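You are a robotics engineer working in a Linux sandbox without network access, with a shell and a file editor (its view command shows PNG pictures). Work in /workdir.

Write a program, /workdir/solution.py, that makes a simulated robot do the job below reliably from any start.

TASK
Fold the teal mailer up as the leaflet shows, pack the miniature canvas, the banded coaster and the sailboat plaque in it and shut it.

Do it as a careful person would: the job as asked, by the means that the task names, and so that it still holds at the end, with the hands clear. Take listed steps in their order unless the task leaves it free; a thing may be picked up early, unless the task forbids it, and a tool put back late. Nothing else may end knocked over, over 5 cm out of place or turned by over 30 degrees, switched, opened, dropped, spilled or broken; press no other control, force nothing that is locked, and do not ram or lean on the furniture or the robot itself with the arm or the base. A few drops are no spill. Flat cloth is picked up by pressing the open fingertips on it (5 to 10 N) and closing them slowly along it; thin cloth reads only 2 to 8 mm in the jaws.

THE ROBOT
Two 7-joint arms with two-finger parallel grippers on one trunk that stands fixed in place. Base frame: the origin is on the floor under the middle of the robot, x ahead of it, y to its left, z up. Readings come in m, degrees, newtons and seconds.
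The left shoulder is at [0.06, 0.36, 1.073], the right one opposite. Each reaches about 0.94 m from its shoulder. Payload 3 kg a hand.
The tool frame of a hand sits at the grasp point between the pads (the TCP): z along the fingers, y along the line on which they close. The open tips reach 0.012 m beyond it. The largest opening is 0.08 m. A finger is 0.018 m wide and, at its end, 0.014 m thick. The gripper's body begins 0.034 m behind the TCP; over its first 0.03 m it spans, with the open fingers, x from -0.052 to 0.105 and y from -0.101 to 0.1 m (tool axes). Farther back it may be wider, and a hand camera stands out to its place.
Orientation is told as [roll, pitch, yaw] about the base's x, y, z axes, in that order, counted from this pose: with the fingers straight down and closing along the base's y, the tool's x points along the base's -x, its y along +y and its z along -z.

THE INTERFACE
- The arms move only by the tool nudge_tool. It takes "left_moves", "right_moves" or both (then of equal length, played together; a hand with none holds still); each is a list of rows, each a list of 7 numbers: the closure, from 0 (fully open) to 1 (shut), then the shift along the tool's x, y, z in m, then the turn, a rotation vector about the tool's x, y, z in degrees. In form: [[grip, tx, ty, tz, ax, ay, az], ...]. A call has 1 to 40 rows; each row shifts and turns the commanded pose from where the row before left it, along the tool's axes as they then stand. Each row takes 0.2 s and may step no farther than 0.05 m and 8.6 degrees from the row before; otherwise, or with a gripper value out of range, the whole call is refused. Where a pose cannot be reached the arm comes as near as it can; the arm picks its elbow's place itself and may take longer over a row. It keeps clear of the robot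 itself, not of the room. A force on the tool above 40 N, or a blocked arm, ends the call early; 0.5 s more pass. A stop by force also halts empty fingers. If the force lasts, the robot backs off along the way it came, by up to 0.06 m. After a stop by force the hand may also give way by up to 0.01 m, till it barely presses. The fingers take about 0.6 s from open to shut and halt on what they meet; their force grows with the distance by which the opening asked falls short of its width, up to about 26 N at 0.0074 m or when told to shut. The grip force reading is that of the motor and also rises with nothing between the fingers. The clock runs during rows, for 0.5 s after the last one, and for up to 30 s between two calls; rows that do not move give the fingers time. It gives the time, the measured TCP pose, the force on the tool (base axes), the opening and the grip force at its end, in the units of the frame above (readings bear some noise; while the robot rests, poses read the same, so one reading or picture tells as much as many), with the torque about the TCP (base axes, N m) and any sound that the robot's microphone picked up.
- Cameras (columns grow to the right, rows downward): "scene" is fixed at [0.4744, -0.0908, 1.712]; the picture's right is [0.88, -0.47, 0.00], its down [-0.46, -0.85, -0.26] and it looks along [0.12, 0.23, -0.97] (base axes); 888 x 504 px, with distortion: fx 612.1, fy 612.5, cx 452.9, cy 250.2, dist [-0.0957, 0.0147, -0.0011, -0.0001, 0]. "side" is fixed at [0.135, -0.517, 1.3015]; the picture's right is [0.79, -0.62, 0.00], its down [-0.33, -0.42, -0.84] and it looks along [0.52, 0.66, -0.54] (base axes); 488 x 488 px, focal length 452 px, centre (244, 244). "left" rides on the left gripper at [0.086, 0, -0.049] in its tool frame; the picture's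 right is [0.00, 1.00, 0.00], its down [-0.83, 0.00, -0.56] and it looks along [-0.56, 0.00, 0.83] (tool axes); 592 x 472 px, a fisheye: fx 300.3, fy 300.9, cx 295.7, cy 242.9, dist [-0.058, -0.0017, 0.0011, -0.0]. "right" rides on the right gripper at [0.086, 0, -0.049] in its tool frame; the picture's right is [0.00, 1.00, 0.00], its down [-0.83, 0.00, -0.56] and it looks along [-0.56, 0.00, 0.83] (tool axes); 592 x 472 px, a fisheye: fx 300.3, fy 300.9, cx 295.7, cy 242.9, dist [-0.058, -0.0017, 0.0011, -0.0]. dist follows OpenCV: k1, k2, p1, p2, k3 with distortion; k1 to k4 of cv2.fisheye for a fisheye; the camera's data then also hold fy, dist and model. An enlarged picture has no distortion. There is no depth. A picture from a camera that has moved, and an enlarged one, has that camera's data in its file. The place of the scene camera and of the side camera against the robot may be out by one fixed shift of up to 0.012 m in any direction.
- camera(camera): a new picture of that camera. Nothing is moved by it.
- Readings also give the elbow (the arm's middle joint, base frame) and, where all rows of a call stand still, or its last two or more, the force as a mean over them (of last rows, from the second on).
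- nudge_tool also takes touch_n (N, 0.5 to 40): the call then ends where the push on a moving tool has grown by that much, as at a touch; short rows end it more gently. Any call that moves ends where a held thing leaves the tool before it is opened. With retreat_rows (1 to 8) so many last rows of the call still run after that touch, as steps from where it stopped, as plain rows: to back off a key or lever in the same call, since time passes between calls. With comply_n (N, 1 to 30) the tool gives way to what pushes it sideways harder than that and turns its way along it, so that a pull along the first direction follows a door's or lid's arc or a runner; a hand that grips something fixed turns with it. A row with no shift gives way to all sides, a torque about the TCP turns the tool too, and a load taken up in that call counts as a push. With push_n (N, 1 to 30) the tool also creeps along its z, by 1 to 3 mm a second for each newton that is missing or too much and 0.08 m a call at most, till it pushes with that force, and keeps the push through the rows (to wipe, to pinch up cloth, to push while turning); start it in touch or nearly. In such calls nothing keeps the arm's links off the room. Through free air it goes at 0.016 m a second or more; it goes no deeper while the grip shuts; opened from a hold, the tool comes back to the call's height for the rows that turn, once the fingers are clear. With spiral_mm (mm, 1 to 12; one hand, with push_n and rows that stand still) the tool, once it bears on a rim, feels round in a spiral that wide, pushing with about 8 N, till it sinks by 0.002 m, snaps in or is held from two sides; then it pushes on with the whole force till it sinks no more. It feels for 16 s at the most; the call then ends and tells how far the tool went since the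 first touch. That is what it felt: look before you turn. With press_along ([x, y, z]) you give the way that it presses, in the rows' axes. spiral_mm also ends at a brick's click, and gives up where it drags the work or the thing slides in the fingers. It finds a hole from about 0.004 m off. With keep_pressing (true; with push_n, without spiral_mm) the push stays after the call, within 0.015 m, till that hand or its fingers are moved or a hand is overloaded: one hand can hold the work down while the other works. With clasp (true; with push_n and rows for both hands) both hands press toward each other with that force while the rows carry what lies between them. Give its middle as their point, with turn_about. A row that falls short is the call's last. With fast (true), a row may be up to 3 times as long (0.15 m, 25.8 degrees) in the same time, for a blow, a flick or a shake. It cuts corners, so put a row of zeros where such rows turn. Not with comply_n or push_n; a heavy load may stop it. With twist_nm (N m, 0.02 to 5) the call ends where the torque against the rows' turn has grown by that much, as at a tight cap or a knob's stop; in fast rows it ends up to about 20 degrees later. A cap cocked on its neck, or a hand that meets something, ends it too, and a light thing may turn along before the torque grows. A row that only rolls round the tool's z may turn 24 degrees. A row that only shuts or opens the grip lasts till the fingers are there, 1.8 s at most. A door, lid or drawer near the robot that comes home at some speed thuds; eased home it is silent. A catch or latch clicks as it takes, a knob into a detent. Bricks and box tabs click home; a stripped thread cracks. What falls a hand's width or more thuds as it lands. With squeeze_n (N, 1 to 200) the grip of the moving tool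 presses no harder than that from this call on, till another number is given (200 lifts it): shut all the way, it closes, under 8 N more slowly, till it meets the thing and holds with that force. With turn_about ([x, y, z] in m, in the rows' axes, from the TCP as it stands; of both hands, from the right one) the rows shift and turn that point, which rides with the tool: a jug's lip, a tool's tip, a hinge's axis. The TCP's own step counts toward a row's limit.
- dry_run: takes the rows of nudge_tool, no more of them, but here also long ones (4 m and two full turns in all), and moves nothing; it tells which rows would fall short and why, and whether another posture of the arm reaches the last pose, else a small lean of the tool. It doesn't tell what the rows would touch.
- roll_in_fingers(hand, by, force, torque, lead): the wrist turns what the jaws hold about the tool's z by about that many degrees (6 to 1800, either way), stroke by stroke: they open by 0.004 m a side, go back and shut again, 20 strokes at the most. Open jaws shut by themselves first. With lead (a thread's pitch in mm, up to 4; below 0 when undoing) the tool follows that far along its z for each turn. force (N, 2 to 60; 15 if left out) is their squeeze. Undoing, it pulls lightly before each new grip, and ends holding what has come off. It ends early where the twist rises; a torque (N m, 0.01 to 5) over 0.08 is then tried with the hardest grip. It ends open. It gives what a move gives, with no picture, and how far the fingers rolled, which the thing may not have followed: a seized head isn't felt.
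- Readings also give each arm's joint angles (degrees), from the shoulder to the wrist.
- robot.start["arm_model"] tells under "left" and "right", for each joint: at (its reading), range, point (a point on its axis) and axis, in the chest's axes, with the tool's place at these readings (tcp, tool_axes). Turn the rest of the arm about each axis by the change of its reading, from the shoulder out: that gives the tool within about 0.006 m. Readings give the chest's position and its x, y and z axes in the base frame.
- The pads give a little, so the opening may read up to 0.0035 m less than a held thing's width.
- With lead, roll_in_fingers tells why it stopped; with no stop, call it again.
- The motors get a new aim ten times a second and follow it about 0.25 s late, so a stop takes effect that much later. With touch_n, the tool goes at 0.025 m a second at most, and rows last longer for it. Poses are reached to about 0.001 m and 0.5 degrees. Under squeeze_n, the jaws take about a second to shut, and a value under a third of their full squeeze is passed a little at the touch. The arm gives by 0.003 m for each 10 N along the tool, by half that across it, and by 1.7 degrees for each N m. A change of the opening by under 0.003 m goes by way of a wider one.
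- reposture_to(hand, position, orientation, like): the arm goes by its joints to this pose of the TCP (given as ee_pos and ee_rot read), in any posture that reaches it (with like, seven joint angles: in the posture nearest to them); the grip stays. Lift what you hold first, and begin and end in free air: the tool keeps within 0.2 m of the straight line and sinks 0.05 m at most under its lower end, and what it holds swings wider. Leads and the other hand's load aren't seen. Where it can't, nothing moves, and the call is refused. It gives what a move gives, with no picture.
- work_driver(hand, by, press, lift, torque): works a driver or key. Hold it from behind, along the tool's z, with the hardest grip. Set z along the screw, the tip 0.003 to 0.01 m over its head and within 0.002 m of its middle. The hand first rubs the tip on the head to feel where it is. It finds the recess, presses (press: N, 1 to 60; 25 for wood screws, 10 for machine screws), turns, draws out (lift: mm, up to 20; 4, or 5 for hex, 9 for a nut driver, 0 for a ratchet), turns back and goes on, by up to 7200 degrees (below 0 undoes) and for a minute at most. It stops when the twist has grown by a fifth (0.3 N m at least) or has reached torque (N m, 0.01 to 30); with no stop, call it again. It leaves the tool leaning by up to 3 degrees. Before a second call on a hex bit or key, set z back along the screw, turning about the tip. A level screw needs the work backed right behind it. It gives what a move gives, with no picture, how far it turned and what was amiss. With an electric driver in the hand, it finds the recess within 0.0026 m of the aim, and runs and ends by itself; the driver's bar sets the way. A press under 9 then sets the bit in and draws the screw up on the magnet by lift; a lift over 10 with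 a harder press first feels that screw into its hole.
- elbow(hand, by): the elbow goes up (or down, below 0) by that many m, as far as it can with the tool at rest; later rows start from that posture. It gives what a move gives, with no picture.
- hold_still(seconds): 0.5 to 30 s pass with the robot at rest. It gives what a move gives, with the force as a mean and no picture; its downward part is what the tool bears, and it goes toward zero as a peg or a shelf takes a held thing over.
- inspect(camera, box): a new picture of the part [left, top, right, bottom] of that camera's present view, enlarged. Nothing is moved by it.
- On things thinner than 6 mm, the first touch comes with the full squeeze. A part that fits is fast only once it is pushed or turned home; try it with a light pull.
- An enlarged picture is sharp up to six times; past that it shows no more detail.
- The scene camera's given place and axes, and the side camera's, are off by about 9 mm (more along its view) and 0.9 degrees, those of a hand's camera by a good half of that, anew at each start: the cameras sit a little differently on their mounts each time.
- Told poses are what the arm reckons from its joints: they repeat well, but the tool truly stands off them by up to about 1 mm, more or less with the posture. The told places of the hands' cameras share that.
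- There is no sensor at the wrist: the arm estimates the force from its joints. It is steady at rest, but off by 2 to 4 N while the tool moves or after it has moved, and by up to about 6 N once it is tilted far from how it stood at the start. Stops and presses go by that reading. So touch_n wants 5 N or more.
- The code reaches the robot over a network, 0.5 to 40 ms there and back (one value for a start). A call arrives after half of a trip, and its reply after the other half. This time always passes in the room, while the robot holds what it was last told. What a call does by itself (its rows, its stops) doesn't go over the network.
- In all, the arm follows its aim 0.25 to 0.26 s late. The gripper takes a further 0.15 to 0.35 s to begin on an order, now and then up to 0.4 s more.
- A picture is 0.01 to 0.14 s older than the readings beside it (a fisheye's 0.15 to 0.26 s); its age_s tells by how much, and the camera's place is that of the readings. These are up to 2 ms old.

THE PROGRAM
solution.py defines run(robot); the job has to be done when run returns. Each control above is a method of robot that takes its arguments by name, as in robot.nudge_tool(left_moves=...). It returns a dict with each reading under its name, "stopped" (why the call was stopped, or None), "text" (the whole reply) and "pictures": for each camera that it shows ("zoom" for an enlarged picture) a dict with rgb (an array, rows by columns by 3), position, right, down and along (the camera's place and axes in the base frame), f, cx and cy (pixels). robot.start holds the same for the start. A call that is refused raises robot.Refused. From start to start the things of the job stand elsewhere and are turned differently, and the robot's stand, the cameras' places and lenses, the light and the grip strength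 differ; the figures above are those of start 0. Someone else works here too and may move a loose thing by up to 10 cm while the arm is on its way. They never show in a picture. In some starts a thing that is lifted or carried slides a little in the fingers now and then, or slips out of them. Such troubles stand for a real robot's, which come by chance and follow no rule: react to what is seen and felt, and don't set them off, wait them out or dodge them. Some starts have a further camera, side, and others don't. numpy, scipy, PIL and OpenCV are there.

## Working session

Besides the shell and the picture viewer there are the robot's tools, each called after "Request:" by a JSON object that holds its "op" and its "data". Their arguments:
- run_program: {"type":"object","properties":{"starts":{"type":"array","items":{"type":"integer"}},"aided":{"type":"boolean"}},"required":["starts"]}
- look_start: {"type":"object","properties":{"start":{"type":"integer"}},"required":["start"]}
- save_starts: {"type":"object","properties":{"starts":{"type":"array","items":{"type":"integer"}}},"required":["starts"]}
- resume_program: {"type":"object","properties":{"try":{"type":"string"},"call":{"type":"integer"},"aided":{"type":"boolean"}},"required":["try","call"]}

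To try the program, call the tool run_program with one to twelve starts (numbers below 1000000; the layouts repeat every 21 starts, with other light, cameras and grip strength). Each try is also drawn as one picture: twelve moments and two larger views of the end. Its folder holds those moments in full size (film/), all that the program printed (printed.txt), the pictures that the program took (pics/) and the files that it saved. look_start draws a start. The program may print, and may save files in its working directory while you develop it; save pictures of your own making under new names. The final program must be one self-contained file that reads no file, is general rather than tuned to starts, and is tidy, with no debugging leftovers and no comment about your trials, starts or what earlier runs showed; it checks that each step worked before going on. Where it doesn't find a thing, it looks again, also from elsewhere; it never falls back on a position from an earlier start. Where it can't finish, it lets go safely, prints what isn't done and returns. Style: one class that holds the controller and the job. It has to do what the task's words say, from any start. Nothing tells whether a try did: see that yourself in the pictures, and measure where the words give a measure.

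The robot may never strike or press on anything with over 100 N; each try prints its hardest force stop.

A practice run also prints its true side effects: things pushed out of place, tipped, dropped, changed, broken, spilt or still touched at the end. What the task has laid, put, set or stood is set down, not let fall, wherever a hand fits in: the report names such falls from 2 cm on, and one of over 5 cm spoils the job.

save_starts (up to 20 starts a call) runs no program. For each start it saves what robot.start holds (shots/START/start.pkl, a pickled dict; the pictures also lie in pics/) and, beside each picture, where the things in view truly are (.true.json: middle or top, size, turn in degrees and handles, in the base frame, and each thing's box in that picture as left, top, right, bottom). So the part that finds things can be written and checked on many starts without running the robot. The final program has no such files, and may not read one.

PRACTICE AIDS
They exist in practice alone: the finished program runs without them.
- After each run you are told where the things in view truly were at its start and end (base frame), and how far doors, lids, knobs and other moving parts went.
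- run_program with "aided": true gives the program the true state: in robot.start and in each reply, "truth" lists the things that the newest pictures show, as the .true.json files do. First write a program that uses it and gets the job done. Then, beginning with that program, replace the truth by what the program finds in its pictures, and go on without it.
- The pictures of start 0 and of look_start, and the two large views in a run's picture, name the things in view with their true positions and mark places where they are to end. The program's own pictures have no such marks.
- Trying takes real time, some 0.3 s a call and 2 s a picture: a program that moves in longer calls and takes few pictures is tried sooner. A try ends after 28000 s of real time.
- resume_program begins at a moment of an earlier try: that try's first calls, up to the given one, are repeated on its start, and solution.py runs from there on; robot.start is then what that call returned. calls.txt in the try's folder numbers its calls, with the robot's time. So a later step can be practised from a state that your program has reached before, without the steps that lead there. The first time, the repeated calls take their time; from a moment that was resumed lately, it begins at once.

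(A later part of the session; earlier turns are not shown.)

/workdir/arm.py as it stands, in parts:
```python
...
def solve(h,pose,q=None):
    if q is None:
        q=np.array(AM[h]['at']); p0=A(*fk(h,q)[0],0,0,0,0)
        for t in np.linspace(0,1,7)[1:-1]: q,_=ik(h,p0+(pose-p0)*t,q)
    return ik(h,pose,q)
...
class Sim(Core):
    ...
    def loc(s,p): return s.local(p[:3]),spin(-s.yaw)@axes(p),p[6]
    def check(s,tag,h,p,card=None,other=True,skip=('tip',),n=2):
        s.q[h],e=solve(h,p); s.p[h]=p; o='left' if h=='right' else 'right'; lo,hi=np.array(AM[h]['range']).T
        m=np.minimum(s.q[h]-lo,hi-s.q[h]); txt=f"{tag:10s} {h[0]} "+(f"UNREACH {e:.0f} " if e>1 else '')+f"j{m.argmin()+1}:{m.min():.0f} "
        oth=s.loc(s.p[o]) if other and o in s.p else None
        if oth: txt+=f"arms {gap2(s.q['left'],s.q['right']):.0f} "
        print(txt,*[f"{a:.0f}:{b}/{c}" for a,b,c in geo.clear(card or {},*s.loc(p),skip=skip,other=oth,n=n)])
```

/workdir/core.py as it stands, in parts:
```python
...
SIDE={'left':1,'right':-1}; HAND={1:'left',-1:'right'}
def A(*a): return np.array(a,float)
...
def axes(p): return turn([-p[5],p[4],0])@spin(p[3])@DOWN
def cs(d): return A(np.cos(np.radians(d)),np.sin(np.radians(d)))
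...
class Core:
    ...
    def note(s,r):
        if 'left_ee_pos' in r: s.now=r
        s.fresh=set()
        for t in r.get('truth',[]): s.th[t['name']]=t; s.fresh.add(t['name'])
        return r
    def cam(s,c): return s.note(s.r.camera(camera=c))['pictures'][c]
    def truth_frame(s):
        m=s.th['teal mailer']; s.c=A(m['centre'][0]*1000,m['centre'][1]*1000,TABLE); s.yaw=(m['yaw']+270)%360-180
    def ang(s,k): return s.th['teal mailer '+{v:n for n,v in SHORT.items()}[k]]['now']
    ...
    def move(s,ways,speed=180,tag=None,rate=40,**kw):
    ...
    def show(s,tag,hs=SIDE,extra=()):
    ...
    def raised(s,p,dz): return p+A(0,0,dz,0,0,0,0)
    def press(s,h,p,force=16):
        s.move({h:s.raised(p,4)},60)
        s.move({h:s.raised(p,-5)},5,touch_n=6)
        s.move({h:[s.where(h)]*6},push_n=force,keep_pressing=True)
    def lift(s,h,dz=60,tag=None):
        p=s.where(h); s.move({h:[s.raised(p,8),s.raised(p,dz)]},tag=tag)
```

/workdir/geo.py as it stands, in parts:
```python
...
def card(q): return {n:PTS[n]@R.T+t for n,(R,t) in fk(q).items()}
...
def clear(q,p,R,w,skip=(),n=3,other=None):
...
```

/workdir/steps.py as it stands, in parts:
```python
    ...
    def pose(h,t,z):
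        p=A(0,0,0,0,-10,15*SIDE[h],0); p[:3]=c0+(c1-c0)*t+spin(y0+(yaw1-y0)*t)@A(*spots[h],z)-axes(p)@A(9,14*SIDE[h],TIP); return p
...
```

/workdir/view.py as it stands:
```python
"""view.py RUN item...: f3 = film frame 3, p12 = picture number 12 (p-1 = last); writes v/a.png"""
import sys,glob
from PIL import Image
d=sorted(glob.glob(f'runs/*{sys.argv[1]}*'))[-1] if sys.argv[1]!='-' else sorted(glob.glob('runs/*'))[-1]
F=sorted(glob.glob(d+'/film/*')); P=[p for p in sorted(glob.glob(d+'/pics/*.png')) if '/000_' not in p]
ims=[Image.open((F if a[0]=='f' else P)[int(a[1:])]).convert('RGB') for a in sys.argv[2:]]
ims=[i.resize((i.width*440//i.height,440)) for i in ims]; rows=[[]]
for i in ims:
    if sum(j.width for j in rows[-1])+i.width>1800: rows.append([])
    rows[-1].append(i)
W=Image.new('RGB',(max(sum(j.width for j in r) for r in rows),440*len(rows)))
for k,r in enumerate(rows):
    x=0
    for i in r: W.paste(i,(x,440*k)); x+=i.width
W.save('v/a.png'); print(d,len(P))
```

Request:
{"op": "resume_program", "data": {"try": "027_start8", "call": 44, "aided": true}}

```text
start 8: the program ran to its end; ended at 91 s after 12 calls; force stops 0; side effects: mailer front is still touched; picture: runs/029_start8/film.png
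truly, at the start (base frame, m): teal mailer middle [0.504, 0.18, 0.741], turned -89.0 degrees; miniature canvas middle [0.714, -0.089, 0.748], turned -118.0 degrees; teal mailer inside top [0.508, 0.181, 0.743], turned -89.0 degrees; banded coaster middle [0.514, -0.156, 0.748], turned 57.0 degrees; sailboat plaque middle [0.439, -0.141, 0.749], turned -77.0 degrees; teal mailer left back ear middle [0.586, 0.297, 0.741], turned to 0.0 degrees (shut 90.0, open 0.0); teal mailer left lid wing middle [0.672, 0.286, 0.741], turned to 0.0 degrees (shut 90.0, open 0.0); teal mailer back wall middle [0.589, 0.182, 0.741], turned to -0.0 degrees (shut 90.0, open 0.0); teal mailer left outer wall middle [0.502, 0.303, 0.741], turned to -0.0 degrees (shut 90.0, open 0.0); teal mailer lid middle [0.673, 0.183, 0.741], turned to -0.0 degrees (shut 90.0, open 0.0); teal mailer left wall top middle [0.501, 0.335, 0.741], turned to 0.0 degrees (shut 90.0, open 0.0); teal mailer left inner wall middle [0.501, 0.367, 0.741], turned to 0.0 degrees (shut 90.0, open 0.0); holed disc middle [0.635, 0.459, 0.75], turned -90.0 degrees; teal mailer tuck flap middle [0.753, 0.184, 0.741], turned to -0.0 degrees (shut 90.0, open 0.0); teal mailer right inner wall middle [0.507, -0.006, 0.741], turned to 0.0 degrees (shut 90.0, open 0.0); teal mailer left front ear middle [0.418, 0.294, 0.741], turned to -0.0 degrees (shut 90.0, open 0.0)
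truly, at the end (base frame, m): teal mailer middle [0.436, 0.119, 0.741], turned -92.0 degrees; miniature canvas middle [0.714, -0.089, 0.748], turned -118.0 degrees; teal mailer inside top [0.44, 0.119, 0.743], turned -92.0 degrees; banded coaster middle [0.514, -0.156, 0.748], turned 57.0 degrees; sailboat plaque middle [0.439, -0.141, 0.749], turned -77.0 degrees; teal mailer front wall middle [0.379, 0.121, 0.77], turned to 89.0 degrees (shut 90.0, open 0.0); teal mailer left front ear middle [0.384, 0.236, 0.769], turned to 1.1 degrees (shut 90.0, open 0.0); teal mailer left outer wall middle [0.441, 0.241, 0.742], turned to 0.6 degrees (shut 90.0, open 0.0); teal mailer left wall top middle [0.442, 0.274, 0.742], turned to -0.1 degrees (shut 90.0, open 0.0); teal mailer back wall middle [0.501, 0.116, 0.769], turned to 72.3 degrees (shut 90.0, open 0.0); teal mailer left back ear middle [0.505, 0.231, 0.768], turned to 0.2 degrees (shut 90.0, open 0.0); teal mailer left inner wall middle [0.443, 0.305, 0.742], turned to 0.1 degrees (shut 90.0, open 0.0); teal mailer left lid wing middle [0.523, 0.219, 0.852], turned to 0.2 degrees (shut 90.0, open 0.0); teal mailer lid middle [0.519, 0.116, 0.851], turned to 8.6 degrees (shut 90.0, open 0.0); teal mailer right front ear middle [0.375, 0.006, 0.769], turned to 1.1 degrees (shut 90.0, open 0.0); teal mailer right lid wing middle [0.515, 0.013, 0.852], turned to 0.6 degrees (shut 90.0, open 0.0)
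truly, parts that move: teal mailer left back ear turns from 90 (shut) to 0 (open) degrees: 0 at the start, -14.2 to 0.2 on the way, 0.2 at the end; teal mailer left lid wing turns from 90 (shut) to 0 (open) degrees: 0 at the start, 0 to 0.2 on the way, 0.2 at the end; teal mailer back wall turns from 90 (shut) to 0 (open) degrees: -0 at the start, -0 to 144.3 on the way, 72.3 at the end; teal mailer left outer wall turns from 90 (shut) to 0 (open) degrees: -0 at the start, -2.8 to 0.6 on the way, 0.6 at the end; teal mailer lid turns from 90 (shut) to 0 (open) degrees: -0 at the start, -0 to 41.1 on the way, 8.6 at the end; teal mailer left wall top turns from 90 (shut) to 0 (open) degrees: 0 at the start, -0.1 to 0 on the way, -0.1 at the end; teal mailer left inner wall turns from 90 (shut) to 0 (open) degrees: 0 at the start, 0 to 0.1 on the way, 0.1 at the end; teal mailer tuck flap turns from 90 (shut) to 0 (open) degrees: -0 at the start, -0.1 to 1 on the way, -0.1 at the end
[67] start |L [156.7 55.3 104.1] F[1.5 3.3 8.4] op2.8 |R [258.9 -47.7 3.7] F[ 0.2 -3.6 14.8] op0.0 | F=-29 B=137 lid=3 M[102, 0, 41] 1/140
[68] th146 |L [163.1 55.5 98.8] F[ 8.9 2.9 21.9] op2.8 err[ 4.3 0.4 6.6 0.1 -0.9 0.1] | F=-40 B=139 Lo=-3 eLB=-2 lid=8 M[107, 0, 40] 1/147
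[68] |R [258.9 -47.7 3.7] F[ 0.2 -3.5 17.7] op0.0 | F=-40 B=139 Lo=-3 eLB=-2 lid=8 M[107, 0, 40] 1/147
[70] th152 |L [169.9 55.2 90.5] F[17.9 4.6 29.4] op2.8 err[ 6.5 0. 7.9 0.3 -1.1 0.2] | F=-55 B=141 Lo=-2 eLB=-3 lid=17 M[112, -1, 40] 1/158
[70] |R [258.1 -47.2 4. ] F[-2.1 -2.3 16. ] op0.0 | F=-55 B=141 Lo=-2 eLB=-3 lid=17 M[112, -1, 40] 1/158
[71] th158 |L [162.7 51.5 64.6] F[17.3 -2.8 12.6] op9.3 err[-4. -3.3 -7.8 0.3 0. 0.7] | F=-98 B=142 eLB=-8 lid=38 M[118, -8, 37] 5/179
[71] |R [253.9 -44.3 3.8] F[-8.3 0.6 18.6] op0.0 | F=-98 B=142 eLB=-8 lid=38 M[118, -8, 37] 5/179
[72] th163 |L [165.8 51.7 61.4] F[13.7 -8.5 11.1] op8.7 err[-3. -3.3 -2. -0.5 0.6 -0.3] | F=-99 B=142 eLB=-9 lid=41 M[119, -8, 36] 5/176 the right forearm leant on something, up to 9 N
[72] |R [254. -44.2 3.8] F[-9. 5.5 18.1] op0.0 | F=-99 B=142 eLB=-9 lid=41 M[119, -8, 36] 5/176
[81] dwell |L [166.4 52.3 61.4] F[14.8 -6.7 9.7] op7.7 |R [254.3 -44.3 3.8] F[-5.9 5.4 18.1] op0.0 | F=-97 B=144 eLB=-14 lid=39 M[118, -8, 37] 5/176
[84] back90 |L [ 54.2 57.2 142.5] F[ 2.3 -4.5 4.7] op2.8 err[-4.1 2.2 -2.6 0.1 1.3 -0.6] | F=4 B=91 M[52, 2, 58] 1/91 the left forearm leant on something, up to 7 N
[87] Roff |R [ 151.8 -259.8 120.4] F[-0.9 0.7 0. ] op0.0 | F=5 B=91 M[50, 2, 58] 0/91
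[91] down |L [-58.7 55.9 29.8] F[-2.1 0.8 4.6] op2.8 | F=89 B=72 lid=9 M[-2, 1, 1] 0/0
[91] down |L [-58.7 55.9 29.8] F[-2.1 0.8 4.6] op2.8 |R [ 151.6 -260.1 120.7] F[-0.7 0.5 -0.2] op0.0 | F=89 B=72 lid=9 M[-2, 1, 2] 0/0
```

```bash
cd /workdir
cat >> steps.py <<'E'

def wait(s,t): s.note(s.r.hold_still(seconds=t))
def hold_chain(s,k,force=20):
    h=HAND[k]; hp=s.pose((0,178*k,3),-90*k,(0,15*k),80,point=(-9*k*k,0,TIP)) if False else s.pose((0,178*k,3),-90*k,(0,15*k),80,point=(9,0,TIP))
    s.move({h:s.raised(hp,70)}); s.press(h,hp,force)
def ear_pose(s,k,e,theta,a,r=36,rho=36,lean=0,dz=0,back=0):
    u=A(e*cs(theta)[0],0,cs(theta)[1]); n=A(-e*cs(theta)[1],0,cs(theta)[0]); y=A(0,k,0)
    d=cs(a)[0]*y+cs(a)[1]*n; m=cs(a)[1]*y-cs(a)[0]*n
    p=A(56.5*e,90*k,1.5+dz)+rho*u+r*d+m*(1.5+back+9*abs(m[0])+16*abs(m[1]))
    return s.pose(p,0,(lean,12*k),0,(0,0,TIP-8))
def front_ear_way(s,k,theta=80):
    E=lambda a,**kw:ear_pose(s,k,-1,theta,a,**kw)
    return [E(0,back=10,dz=60),E(0,back=10)],[E(a,r=38-a*.05) for a in (0,25,50,75,100,118,132)]
def back_ear_way(s,k,theta=72):
    E=lambda a,**kw:ear_pose(s,k,1,theta,a,**kw)
    return [E(0,r=50,rho=48,lean=-35,dz=25,back=-30),E(0,r=62,rho=44,lean=-35,dz=12,back=0),E(0,r=48,rho=42,lean=-35,back=4)],[E(a,r=r,rho=rho,lean=l) for a,r,rho,l in ((20,42,42,-30),(45,38,40,-20),(75,36,38,-15),(100,34,38,-15),(118,33,38,-15),(132,32,38,-15))]
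E
cat > t.py <<'E'
from arm import *
from steps import *
s=Sim((480,120))
s.check('hold',R,s.pose((0,-178,3),90,(0,-15),80,point=(9,0,TIP)),{})
q={'F':80,'B':72,'lid':8}
a,b=front_ear_way(s,1)
for p in a: s.check('fa',L,p,q,skip=(),n=3)
for p,t in zip(b,(0,25,50,75,100,118,132)): s.check(f'f{t}',L,p,dict(q,eLF=t),skip=(),n=4)
q['eLF']=75
a,b=back_ear_way(s,1)
for p in a: s.check('ba',L,p,q,skip=(),n=4)
for p,t in zip(b,(20,45,75,100,118,132)): s.check(f'b{t}',L,p,dict(q,eLB=t),skip=(),n=5)
E
python t.py
```

```text
hold       r j4:39  18:neck+/Ri 18:neck-/Ri
fa         l j4:11 arms 184  31:tip-/eLF 31:tip+/eLF 49:neck-/eLF
fa         l j4:17 arms 151  6:neck-/eLF 7:root-/eLF 8:neck+/eLF
f0         l j4:18 arms 154  -4:neck-/eLF -2:neck+/eLF -2:tip-/eLF -1:tip+/eLF
f25        l j4:19 arms 158  -2:neck-/eLF 0:tip-/eLF 6:tip+/eLF 6:root-/eLF
f50        l j4:20 arms 159  -2:neck-/eLF 2:tip-/eLF 8:root-/eLF 12:tip+/eLF
f75        l j4:22 arms 154  -1:neck-/eLF 2:tip-/eLF 10:root-/eLF 14:tip+/eLF
f100       l j4:23 arms 143  -1:neck-/eLF 1:tip-/eLF 10:root-/eLF 14:tip+/eLF
f118       l j4:24 arms 135  0:neck-/eLF 0:tip-/eLF 12:root-/eLF 12:tip+/eLF
f132       l j4:24 arms 128  1:tip-/eLF 2:neck-/eLF 10:tip+/eLF 13:root-/eLF
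ba         l UNREACH 31 j6:0 arms 212  16:tip-/wL 25:tip+/wL 25:small/wL 26:neck-/wL
ba         l UNREACH 29 j6:0 arms 220  3:tip-/eLB 9:body/wL 9:tip+/eLB 13:neck-/eLB
ba         l UNREACH 38 j6:0 arms 213  -4:neck-/eLB -1:tip-/eLB -0:tip+/eLB -0:small/wL
b20        l j6:1 arms 204  -3:neck-/eLB -3:small/wL -3:tip-/eLB 2:tip+/eLB 3:neck+/eLB
b45        l j6:16 arms 173  -4:small/wL -4:neck-/eLB 0:tip-/eLB 9:tip+/eLB 10:root-/eLB
b75        l j6:24 arms 153  -1:neck-/eLB 2:tip-/eLB 5:small/wL 12:root-/eLB 13:cam/eLF
b100       l j6:23 arms 142  2:tip-/eLB 4:neck-/eLB 5:cam/F 11:small/wL 14:tip+/eLB
b118       l j6:23 arms 135  0:tip-/eLB 3:cam/F 7:neck-/eLB 12:tip+/eLB 12:small/wL
b132       l j6:23 arms 131  0:tip-/eLB 1:cam/F 9:neck-/eLB 9:tip+/eLB 10:small/wL
```

```bash
cd /workdir; cat > t.py <<'E'
from arm import *
from steps import *
import sys
s=Sim((530,130))
def place(k,e,theta,a,r,rho,yaw,lx,ly):
    u=A(e*cs(theta)[0],0,cs(theta)[1]); n=A(-e*cs(theta)[1],0,cs(theta)[0]); y=A(0,k,0)
    d=cs(a)[0]*y+cs(a)[1]*n; m=cs(a)[1]*y-cs(a)[0]*n
    R=axes(A(0,0,0,yaw,lx,ly)); w=np.abs(R.T@m)
    p=A(56.5*e,90*k,1.5)+rho*u+r*d+m*(1.5+w@[9,14,4])
    return s.pose(p,yaw,(lx,ly),0,(0,0,TIP-4))
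for k in (1,-1):
  h=HAND[k]; S='L' if k>0 else 'R'
  for a in (0,45,90,132):
    cards=[[geo.card({'F':80,'B':B,'lid':l,'e'+S+'B':a,'eLF':75,'eRF':75})] for B,l in ((72,8),)]
    res=[]
    for yaw in range(-90,91,30):
      for lx in range(-45,46,15):
        for ly in range(0,61,15):
          if np.hypot(lx,ly)>65: continue
          p=place(k,1,72,a,42 if a<50 else 35,36,yaw*k,lx,ly*k)
          c=min(min([x for x in geo.clear(C,*s.loc(p),n=8) if not (x[2]=='e'+S+'B' and x[1][:3] in('tip','nec'))]) for C in cards)
          if c[0]>3:
              q,e=solve(h,p); lo,hi=np.array(AM[h]['range']).T; m=np.minimum(q-lo,hi-q).min()
              if e<1 and m>8: res.append((c[0],yaw,lx,ly,c[1]+'/'+c[2],int(m)))
    print(h,a,len(res),*[f"{r[0]:.0f}({r[1]},{r[2]},{r[3]})" for r in sorted(res)[::-1][:14]])
E
time python t.py
```

```text
left 0 12 11(30,15,30) 10(60,0,30) 10(0,45,15) 9(60,0,45) 6(30,30,30) 5(30,45,45) 5(60,15,60) 5(30,30,45) 4(90,30,30) 4(-90,30,30) 4(0,30,30) 4(-30,-15,30)
left 45 23 19(90,-15,45) 18(90,0,60) 17(90,0,45) 17(60,15,60) 15(90,-15,60) 14(0,-15,30) 12(90,0,30) 12(60,30,45) 12(0,-30,30) 11(-90,0,30) 11(90,-30,30) 11(-90,-30,30) 9(90,-15,30) 9(-90,-15,30)
left 90 16 13(-60,-15,30) 11(0,-15,30) 10(0,-15,15) 10(-30,-15,15) 10(-30,-15,0) 9(-30,-15,30) 9(0,-30,30) 7(-30,-15,45) 7(90,15,60) 7(90,-15,60) 6(-60,0,30) 5(90,0,60) 4(-30,-30,30) 4(30,-15,30)
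left 132 8 9(-30,-15,30) 9(-30,-15,15) 7(-30,-15,0) 6(-30,-15,45) 5(30,-15,30) 5(0,-15,0) 4(-30,-30,0) 4(-30,-30,30)
right 0 12 11(30,15,30) 10(60,0,30) 10(0,45,15) 9(60,0,45) 6(30,30,30) 5(30,45,45) 5(60,15,60) 5(30,30,45) 4(90,30,30) 4(-90,30,30) 4(0,30,30) 4(-30,-15,30)
right 45 23 19(90,-15,45) 18(90,0,60) 17(60,15,60) 17(90,0,45) 15(90,-15,60) 14(0,-15,30) 12(90,0,30) 12(60,30,45) 11(-90,0,30) 11(-30,-30,15) 10(0,-30,15) 9(90,-15,30) 9(-90,-15,30) 9(-30,-30,0)
right 90 16 15(-30,-30,15) 13(-60,-15,30) 11(0,-15,30) 10(0,-15,15) 10(-30,-15,15) 10(-30,-30,0) 10(-30,-15,0) 9(-30,-15,30) 7(-30,-15,45) 7(90,15,60) 7(90,-15,60) 6(-60,0,30) 5(90,0,60) 4(30,-15,30)
right 132 8 10(-30,-15,30) 9(-30,-15,15) 8(-30,-30,15) 7(-30,-15,0) 6(-30,-15,45) 6(30,-15,30) 5(0,-15,0) 4(-30,-30,0)
real	0m9.828s
user	0m9.647s
sys	0m0.380s
```

```bash
cd /workdir; python - <<'E'
t=open('steps.py').read(); t=t[:t.index('def hold_chain')]
t+='''def hold_chain(s,k,force=20):
    h=HAND[k]; hp=s.pose((0,178*k,3),-90*k,(0,15*k),80,point=(9,0,TIP))
    s.move({h:s.raised(hp,70)}); s.press(h,hp,force)
def ear_pose(s,k,e,theta,a,r,rho,yaw,lean,back=0,dz=0):
    u=A(e*cs(theta)[0],0,cs(theta)[1]); n=A(-e*cs(theta)[1],0,cs(theta)[0]); y=A(0,k,0)
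    d=cs(a)[0]*y+cs(a)[1]*n; m=cs(a)[1]*y-cs(a)[0]*n
    w=np.abs(axes(A(0,0,0,yaw,*lean)).T@m)
    return s.pose(A(56.5*e,90*k,1.5+dz)+rho*u+r*d+m*(1.5+back+w@[9,14,4]),yaw,lean,0,(0,0,TIP-4))
def front_ear_way(s,k,theta=80):
    E=lambda a,r,**kw:ear_pose(s,k,-1,theta,a,r,34,0,(0,15*k),**kw)
    return [E(0,38,back=12,dz=60),E(0,38,back=12)],[E(a,38-a*.04) for a in (0,25,50,75,100,118,134)]
def back_ear_way(s,k,theta=72):
    E=lambda a,r,**kw:ear_pose(s,k,1,theta,a,r,36,-25*k,(-15,30*k),**kw)
    return [E(0,85,back=-40,dz=40),E(0,80,back=6),E(0,47,back=6)],[E(a,r) for a,r in ((0,45),(20,42),(45,38),(75,36),(100,34),(118,33),(134,32))]
def ears(s,k):
    h=HAND[k]; S=h[0].upper()
    a,b=front_ear_way(s,k,s.ang('F')); s.move({h:a}); s.move({h:b},60); wait(s,4); s.show('eF held',[h])
    s.move({h:[b[-2],b[-3],b[-4],s.raised(b[-4],50)]},100,tag='eF set')
    a,b=back_ear_way(s,k,s.ang('B')); s.move({h:a},tag='behind'); s.move({h:b},60); wait(s,4); s.show('eB held',[h]); s.cam('side')
    s.move({h:[b[-2],b[-3],b[-4],s.raised(b[-4],40)+A(-25,0,0,0,0,0,0)]},100,tag='eB set')
def front_crease(s,h=L,y=20):
    C=lambda t,r=46:s.pose((-56.5-r*cs(t)[0]-1.5*cs(t)[1],y,1.5+r*cs(t)[1]-1.5*cs(t)[0]),0,(-15,5*SIDE[h]),0,(-9,0,TIP))
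    s.move({h:[s.raised(C(10,65),70),C(10,65),C(15)]},120)
    s.move({h:[C(t) for t in range(30,131,10)]+[C(140)]},80); wait(s,5); s.show('F held',[h])
    s.move({h:[C(120),C(100),C(80),C(60),C(60,100)]},120,tag='F set')
'''
open('steps.py','w').write(t)
E
cat > solution.py <<'E'
import sys; sys.path.insert(0,'/workdir')
from steps import *
@guarded
def run(s):
    s.cam('scene'); s.truth_frame()
    def P(lean,gap=0,r=42,y=55): return s.pose((-56.5+r*cs(lean)[1],y,1.5+r*cs(lean)[0]),-90,(lean,0),gap,(0,0,0))
    s.c=A(530,140,TABLE); s.yaw=0; s.move({L:P(0)},60,tag='moved')
    hold_chain(s,-1)
    s.move({L:P(-30)}); s.move({L:P(-30,60)},tag='open'); s.move({L:[P(-20,60,100),s.pose((-120,40,90),0,(-10,5),0)]})
    s.cam('scene'); s.truth_frame()
    front_crease(s)
    s.cam('scene'); s.truth_frame()
    ears(s,1)
    s.move({L:s.pose((-20,178,100),-90,(0,15),80)}); hold_chain(s,1); s.lift(R,90); s.move({R:s.pose((-80,-150,100),0,(0,-15),0)})
    s.cam('scene'); s.truth_frame()
    ears(s,-1); s.cam('side'); s.show('end')
E
tail -4 runs/029_start8/calls.txt
```

```text
53 85.2 s nudge_tool
54 87.1 s nudge_tool
55 91.2 s nudge_tool
56 91.2 s camera
```

Request:
{"op": "resume_program", "data": {"try": "029_start8", "call": 56, "aided": true}}

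```text
start 8: the program ran to its end; ended at 136 s after 22 calls; force stops 1, the hardest at 40 N; side effects: mailer left dust is still touched; mailer left back ear is still touched; mailer right roll is still touched; mailer right back ear is still touched; picture: runs/030_start8/film.png
truly, at the start (base frame, m): teal mailer middle [0.504, 0.18, 0.741], turned -89.0 degrees; miniature canvas middle [0.714, -0.089, 0.748], turned -118.0 degrees; teal mailer inside top [0.508, 0.181, 0.743], turned -89.0 degrees; banded coaster middle [0.514, -0.156, 0.748], turned 57.0 degrees; sailboat plaque middle [0.439, -0.141, 0.749], turned -77.0 degrees; teal mailer left back ear middle [0.586, 0.297, 0.741], turned to 0.0 degrees (shut 90.0, open 0.0); teal mailer left lid wing middle [0.672, 0.286, 0.741], turned to 0.0 degrees (shut 90.0, open 0.0); teal mailer back wall middle [0.589, 0.182, 0.741], turned to -0.0 degrees (shut 90.0, open 0.0); teal mailer left outer wall middle [0.502, 0.303, 0.741], turned to -0.0 degrees (shut 90.0, open 0.0); teal mailer lid middle [0.673, 0.183, 0.741], turned to -0.0 degrees (shut 90.0, open 0.0); teal mailer left wall top middle [0.501, 0.335, 0.741], turned to 0.0 degrees (shut 90.0, open 0.0); teal mailer left inner wall middle [0.501, 0.367, 0.741], turned to 0.0 degrees (shut 90.0, open 0.0); holed disc middle [0.635, 0.459, 0.75], turned -90.0 degrees; teal mailer tuck flap middle [0.753, 0.184, 0.741], turned to -0.0 degrees (shut 90.0, open 0.0); teal mailer right inner wall middle [0.507, -0.006, 0.741], turned to 0.0 degrees (shut 90.0, open 0.0); teal mailer left front ear middle [0.418, 0.294, 0.741], turned to -0.0 degrees (shut 90.0, open 0.0)
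truly, at the end (base frame, m): teal mailer middle [0.533, 0.118, 0.752], turned -91.0 degrees; miniature canvas middle [0.714, -0.089, 0.748], turned -118.0 degrees; teal mailer inside top [0.537, 0.118, 0.753], turned -91.0 degrees; banded coaster middle [0.514, -0.156, 0.748], turned 57.0 degrees; sailboat plaque middle [0.439, -0.141, 0.749], turned -77.0 degrees; teal mailer right wall top middle [0.531, -0.036, 0.742], turned to 1.5 degrees (shut 90.0, open 0.0); teal mailer left back ear middle [0.569, 0.215, 0.788], turned to 66.2 degrees (shut 90.0, open 0.0); teal mailer right outer wall middle [0.531, -0.004, 0.743], turned to 2.3 degrees (shut 90.0, open 0.0); teal mailer right inner wall middle [0.53, -0.068, 0.742], turned to 1.3 degrees (shut 90.0, open 0.0); teal mailer left outer wall middle [0.535, 0.24, 0.761], turned to -1.1 degrees (shut 90.0, open 0.0); teal mailer left wall top middle [0.535, 0.273, 0.763], turned to -0.2 degrees (shut 90.0, open 0.0); teal mailer right back ear middle [0.589, 0.001, 0.77], turned to -1.1 degrees (shut 90.0, open 0.0); teal mailer right front ear middle [0.465, 0.003, 0.768], turned to -1.2 degrees (shut 90.0, open 0.0); teal mailer left front ear middle [0.492, 0.21, 0.793], turned to 80.9 degrees (shut 90.0, open 0.0); teal mailer left lid wing middle [0.581, 0.211, 0.872], turned to 1.1 degrees (shut 90.0, open 0.0); teal mailer left inner wall middle [0.536, 0.305, 0.765], turned to -0.0 degrees (shut 90.0, open 0.0)
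truly, parts that move: teal mailer left back ear turns from 90 (shut) to 0 (open) degrees: 0 at the start, -14.2 to 66.7 on the way, 66.2 at the end; teal mailer left lid wing turns from 90 (shut) to 0 (open) degrees: 0 at the start, 0 to 1.1 on the way, 1.1 at the end; teal mailer back wall turns from 90 (shut) to 0 (open) degrees: -0 at the start, -0 to 144.3 on the way, 73.3 at the end; teal mailer left outer wall turns from 90 (shut) to 0 (open) degrees: -0 at the start, -2.8 to 0.6 on the way, -1.1 at the end; teal mailer lid turns from 90 (shut) to 0 (open) degrees: -0 at the start, -0 to 41.1 on the way, 9.2 at the end; teal mailer left wall top turns from 90 (shut) to 0 (open) degrees: 0 at the start, -0.2 to 1 on the way, -0.2 at the end; teal mailer left inner wall turns from 90 (shut) to 0 (open) degrees: 0 at the start, 0 to 1.1 on the way, -0 at the end; teal mailer tuck flap turns from 90 (shut) to 0 (open) degrees: -0 at the start, -0.1 to 1 on the way, -0.1 at the end
[93] moved |L [-57. 56. 29.8] F[-1.5 -0.1 0.8] op2.8 | F=90 B=72 lid=9 M[-1, 1, 2] 0/0
[104] open |L [-71.1 54.4 26.8] F[-2.6 -0.5 -0.1] op60.5 | F=37 B=73 M[0, 1, 2] 0/0
[118] F held |L [-30.3 20. 31.8] F[-3.2 -2.2 4.5] op0.0 | F=137 B=73 eLF=-3 eRF=-3 lid=9 M[3, 1, 1] -1/0
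[120] F set |L [-116.9 20. 83.7] F[ 0.7 -2. 0.5] op0.0 | F=79 B=73 lid=9 M[3, 1, 2] -1/0
[129] eF held |L [-27.6 79. 38. ] F[-0.3 1.5 -0.4] op0.0 | F=77 B=73 eLF=141 M[6, -1, 2] -1/0
[131] eF set |L [-34.5 115.1 86.4] F[ 0.7 -1.1 -1.1] op0.0 | F=72 eLF=81 M[6, -1, 2] -1/0
[133] behind |L [ 90.6 137.5 26.8] F[-1.3 2.7 -1.2] op0.0 err[ 0.5 2.5 0.8 0.2 -0.3 0. ] | eLF=81 eLB=11 M[9, -4, 2] -2/0
[136] None |L [36.1 89.4 46.7] F[ 0.8 -0.4 -1.4] op0.0 err[-0.6 14.2 4.6 1.6 -0.3 1.3] | Ro=2 eLF=81 eLB=67 M[0, -24, 12] 0/5 stopped in row 12 (right hand): the force on the tool passed its limit at 40 N (the readings are from after the stop); the commanded pose is now the m
STOPPED
```

```bash
cd /workdir; python view.py - p-1 f-1 f-2; cat runs/030_start8/calls.txt | tail -23 | tr '\n' ';'
```

```text
runs/030_start8 5
56 91.2 s camera;57 91.3 s camera;58 93.4 s nudge_tool;59 94.7 s nudge_tool;60 96.5 s nudge_tool;61 98.5 s nudge_tool;62 100.2 s nudge_tool;63 102.3 s nudge_tool;64 104.0 s nudge_tool;65 107.3 s nudge_tool;66 107.3 s camera;67 109.1 s nudge_tool;68 112.0 s nudge_tool;69 117.5 s hold_still;70 119.5 s nudge_tool;71 119.5 s camera;72 121.4 s nudge_tool;73 124.5 s nudge_tool;74 129.0 s hold_still;75 130.7 s nudge_tool;76 133.0 s nudge_tool;77 136.1 s nudge_tool;78 136.1 s camera;
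```

View /workdir/v/a.png

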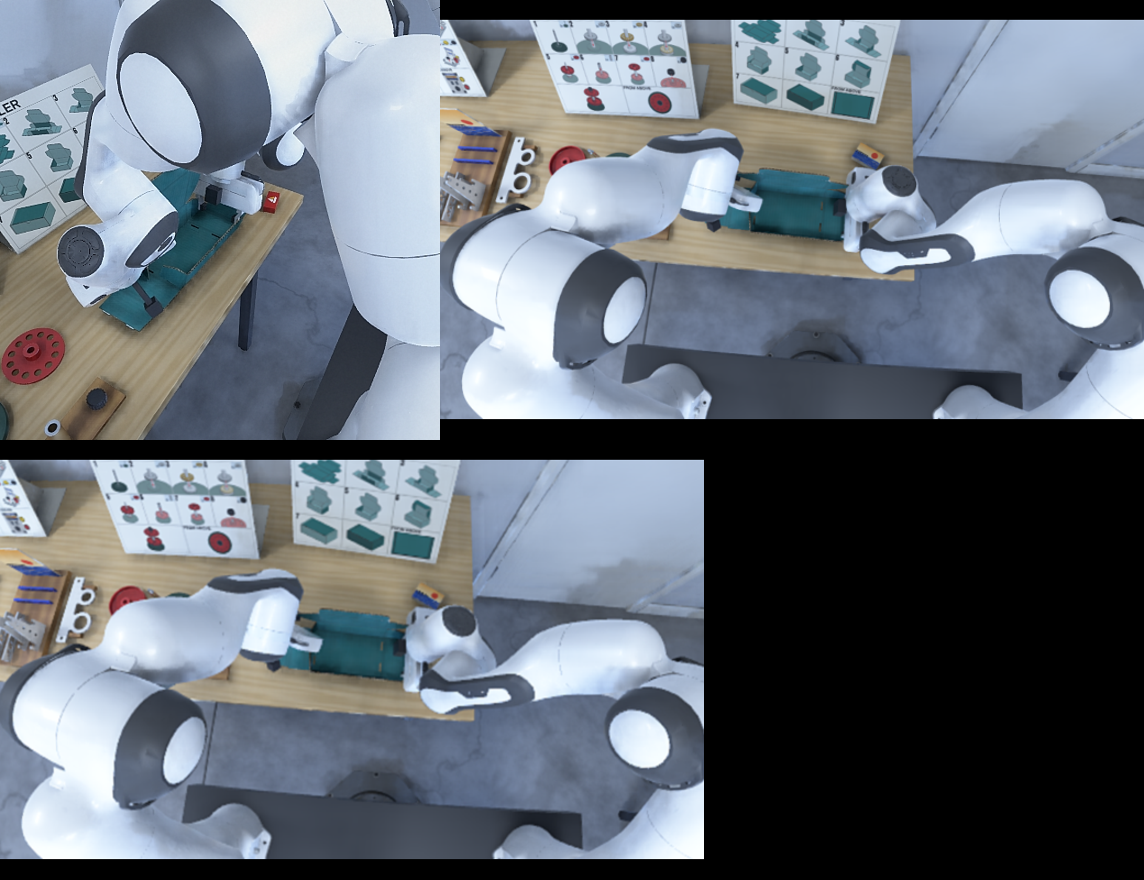

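```bash
cd /workdir; cat > t.py <<'E'
from arm import *
from steps import *
s=Sim((533,141),-1)
q={'F':72,'B':73,'lid':9,'eLF':81}
a,b=back_ear_way(s,1,73)
s.c+=A(6,-1,0)
for p in a: s.check('ba',L,p,q,skip=(),n=4)
for p,t in zip(b,(0,20,45,75,100,118,132)): s.check(f'b{t}',L,p,dict(q,eLB=t),skip=(),n=6)
E
python t.py
```

```text
ba         l j4:40  48:small/wL 50:tip-/wL 54:tip+/eLB 55:neck-/wL
ba         l j4:51  13:cam/table 17:tip-/eLB 17:cam/Li 17:tip+/table
ba         l j4:51  -3:neck-/eLB -2:tip-/eLB 5:body/wL 5:tip+/eLB
b0         l j4:50  -6:tip-/eLB -0:neck-/eLB -0:tip+/eLB 8:neck+/eLB 8:small/wL 9:body/wL
b20        l j4:47  -5:tip-/eLB -1:neck-/eLB 1:small/wL 5:tip+/eLB 13:neck+/eLB 13:root-/eLB
b45        l j4:45  -3:tip-/eLB 1:neck-/eLB 6:small/wL 10:tip+/eLB 15:root-/eLB 18:neck+/eLB
b75        l j4:42  0:tip-/eLB 7:neck-/eLB 12:small/wL 13:tip+/eLB 21:root-/eLB 25:neck+/eLB
b100       l j4:41  2:tip-/eLB 12:tip+/eLB 14:small/wL 14:neck-/eLB 24:root-/eLF 26:body/eLF
b118       l j4:42  4:tip-/eLB 10:tip+/eLB 14:small/wL 17:neck-/eLB 24:body/eLF 24:cam/eLF
b132       l j4:43  3:tip-/eLB 7:tip+/eLB 10:small/wL 12:cam/eLF 17:neck-/eLB 21:neck+/eLB
```

View /workdir/v/fing.png

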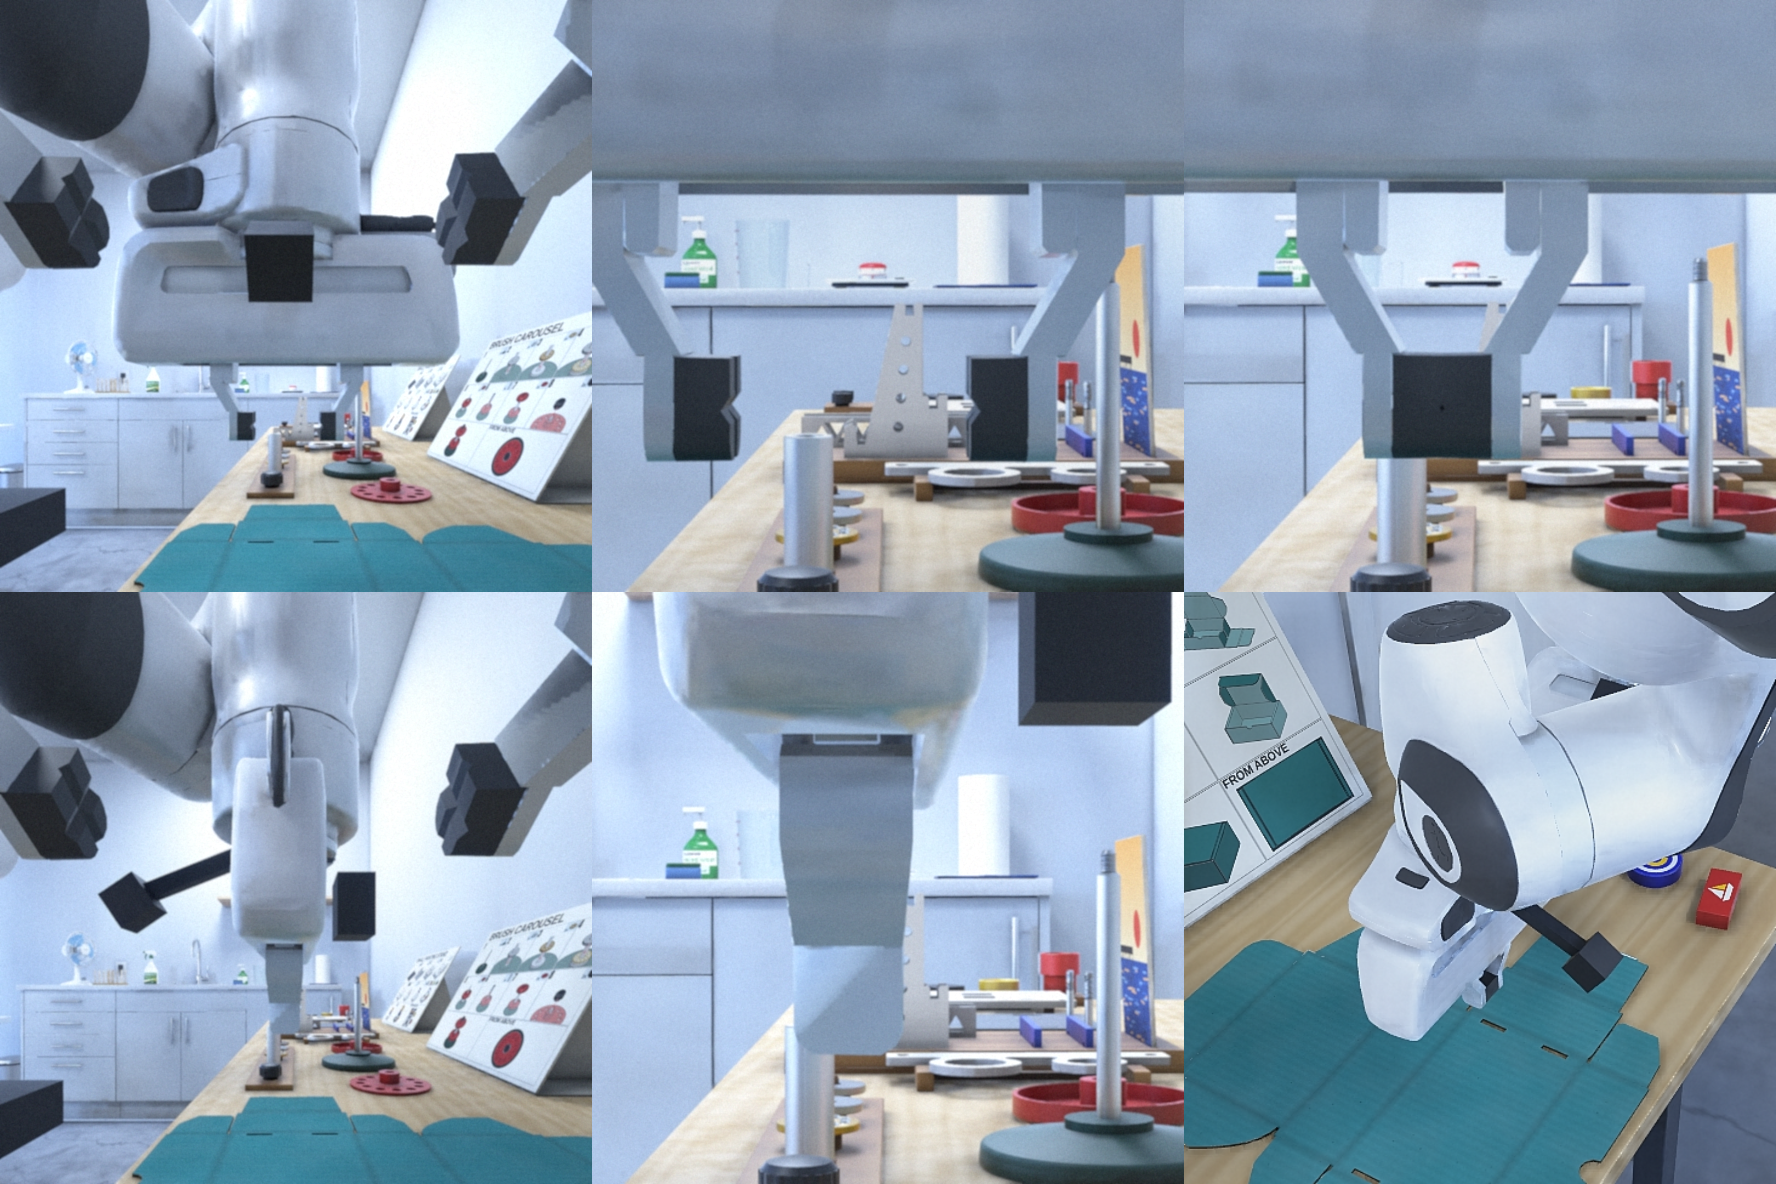

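```bash
cd /workdir
cat > t.py <<'E'
from arm import *
from steps import *
from scipy.optimize import differential_evolution as de
s=Sim((0,0))
def place(k,e,theta,a,r,rho,yaw,lx,ly,gap):
    u=A(e*cs(theta)[0],0,cs(theta)[1]); n=A(-e*cs(theta)[1],0,cs(theta)[0]); y=A(0,k,0)
    d=cs(a)[0]*y+cs(a)[1]*n; m=cs(a)[1]*y-cs(a)[0]*n
    R=axes(A(0,0,0,yaw,lx,ly)); w=np.abs(R.T@m)
    p=A(56.5*e,90*k,1.5)+rho*u+r*d+m*(1.5+w@[9,7 if gap else 14,4])
    return s.pose(p,yaw,(lx,ly),gap,(0,-np.sign(yaw)*-(gap/2+7) if gap else 0,TIP-4))
AS=(0,25,50,75,105)
keep=lambda C:{k:v[::2] for k,v in C.items() if k in('B','lid','wL','eLB','F','eLF','Lo','Li','tuck')}
CARDS={(B,a):[keep(geo.card({'F':78,'B':B,'eLB':a,'eLF':EF}))] for B in (66,80) for a in AS for EF in (60,)}
def cost(v,gap,show=False):
    worst=[]
    for a in AS:
        t=a/105; yaw,lx,ly=v[0:3]*(1-t)+v[3:6]*t
        for B in (66,80):
            p=place(1,1,B,a,44-9*t,v[6],yaw,lx,ly,gap)
            c=min(x for x in geo.clear(CARDS[B,a],*s.loc(p),n=9) if not (x[2]=='eLB' and x[1][:3] in('tip','nec','roo')))
            worst.append(c[0])
            if show: print(a,B,c,end=';')
    return -min(worst)-.1*np.mean(worst)
if __name__=='__main__':
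  for gap,yb in ((0,(-70,100)),(40,(40,110)),(40,(-110,-30))):
    r=de(cost,[yb,(-25,40),(0,60)]*2+[(25,38)],args=(gap,),maxiter=14,popsize=8,seed=1,polish=False,workers=4,updating='deferred')
    print(gap,r.x,r.fun); cost(r.x,gap,True); print()
E
nproc; time timeout 550 python t.py
```

```text
2
0 [-24.9 -15.8  33.6 -25.6 -15.   41.   36.6] -3.974
0 66 (3.8, 'small', 'wL');0 80 (2.9, 'body', 'wL');25 66 (9.6, 'cam', 'Li');25 80 (7.5, 'small', 'wL');50 66 (15.4, 'cam', 'Li');50 80 (9.4, 'small', 'wL');75 66 (18.6, 'cam', 'Li');75 80 (12.8, 'small', 'wL');105 66 (18.4, 'cam', 'Li');105 80 (9.0, 'small', 'wL');
40 [ 53.4   4.8  52.  108.8 -17.1  56.   36.4] -4.008
0 66 (9.4, 'body', 'Li');0 80 (3.1, 'cam', 'wL');25 66 (13.8, 'body', 'wL');25 80 (9.3, 'cam', 'wL');50 66 (12.2, 'tip-', 'wL');50 80 (14.0, 'cam', 'wL');75 66 (7.0, 'tip-', 'wL');75 80 (14.7, 'cam', 'wL');105 66 (3.6, 'tip-', 'wL');105 80 (3.7, 'body', 'eLF');
40 [-30.5 -22.9  23.  -39.8 -20.4  24.6  36.1] -4.2780000000000005
0 66 (3.3, 'cam', 'Li');0 80 (8.4, 'cam', 'Li');25 66 (11.8, 'cam', 'Li');25 80 (6.9, 'small', 'wL');50 66 (17.9, 'cam', 'Li');50 80 (7.8, 'small', 'wL');75 66 (21.1, 'small', 'wL');75 80 (6.4, 'small', 'wL');105 66 (21.0, 'small', 'wL');105 80 (3.2, 'small', 'wL');
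real	0m27.200s
user	0m52.569s
sys	0m0.329s
```

```bash
cd /workdir; cat > t.py <<'E'
from arm import *
from steps import *
from scipy.optimize import minimize
s=Sim((0,0))
def place(k,e,theta,a,r,rho,yaw,lx,ly,gap):
    u=A(e*cs(theta)[0],0,cs(theta)[1]); n=A(-e*cs(theta)[1],0,cs(theta)[0]); y=A(0,k,0)
    d=cs(a)[0]*y+cs(a)[1]*n; m=cs(a)[1]*y-cs(a)[0]*n
    R=axes(A(0,0,0,yaw,lx,ly)); w=np.abs(R.T@m)
    p=A(56.5*e,90*k,1.5)+rho*u+r*d+m*(1.5+w@[9,7,4])
    return s.pose(p,yaw,(lx,ly),gap,(0,(gap/2+7),TIP-4))
for a in (0,25,50,75,105):
  for gap in (50,80):
    C={B:[geo.card({'F':78,'B':B,'eLB':a})] for B in (68,80)}
    def ev(v):
        o=[]
        for B in C:
            for c in geo.clear(C[B],*s.loc(place(1,1,B,a,42-a*.06,v[3],*v[:3],gap)),n=10):
                if c[2]=='eLB' and c[1][:3] in('tip','nec'): continue
                o.append((c[0]+(8 if c[2] in('table','Li','Lo','Lt','F','eLF') else 6 if c[2]=='eLB' else 0),)+c[1:])
        return min(o)
    best=[]
    for yaw in range(-110,11,15):
        for lx in (-20,-10,0,10):
            for ly in (10,20,30,38):
                best.append((ev((yaw,lx,ly,38)),yaw,lx,ly))
    print(a,gap,*[f"{b[0][0]:.0f}{b[0][1]}/{b[0][2]}({b[1]},{b[2]},{b[3]})" for b in sorted(best)[::-1][:6]])
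E
time timeout 550 python t.py
```

```text
0 50 15body/eLF(-80,-10,30) 15tip-/Lo(-95,-10,30) 13body/wL(-95,0,30) 12body/wL(-110,10,30) 7body/wL(-110,0,30) 7body/eLF(-65,-20,20)
0 80 15small/wL(-65,-10,30) 14body/wL(-80,0,30) 14body/wL(-95,10,30) 14cam/table(-80,0,38) 13body/wL(-95,0,30) 12body/eLF(-80,-10,30)
25 50 22root+/eLB(-65,-10,30) 20body/eLF(-80,-10,30) 19cam/Li(-50,-20,30) 18cam/table(-80,0,38) 15cam/table(-95,10,38) 15body/wL(-80,0,30)
25 80 22body/wL(-65,0,38) 22root+/eLB(-65,-10,30) 21small/wL(-50,-10,38) 20body/wL(-80,10,38) 20cam/table(-80,0,38) 20small/wL(-50,-10,30)
50 50 23small/wL(-50,-10,38) 23small/wL(-50,-10,30) 22body/wL(-65,0,38) 21body/F(-50,-20,30) 20body/wL(-65,-10,30) 18body/wL(-50,-10,20)
50 80 24cam/eLF(-50,-10,38) 24body/wL(-50,0,38) 24body/wL(-50,-10,30) 21tip-/eLF(-65,0,38) 21small/wL(-35,-10,30) 21cam/eLF(-35,-10,38)
75 50 22cam/eLF(-50,-10,38) 21small/wL(-50,0,38) 21body/wL(-50,-10,30) 20small/wL(-35,-10,20) 20cam/eLF(-35,-10,30) 18body/wL(-65,-10,38)
75 80 21body/wL(-50,0,38) 21cam/eLF(-35,-10,20) 20cam/eLF(-50,-10,30) 20cam/eLF(-35,-10,30) 19small/wL(-35,0,38) 19small/wL(-20,-10,38)
105 50 16body/wL(-35,-10,20) 15small/wL(-20,-10,20) 15small/wL(10,-20,30) 15small/lid(-20,-10,10) 14small/wL(-35,0,30) 14small/wL(-35,0,38)
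105 80 21cam/eLF(-20,-10,20) 20small/lid(-20,-10,10) 18cam/eLF(-20,-10,30) 18body/wL(-35,0,38) 16body/wL(-35,-10,20) 16cam/eLF(-20,-10,38)
real	0m15.181s
user	0m14.645s
sys	0m0.682s
```

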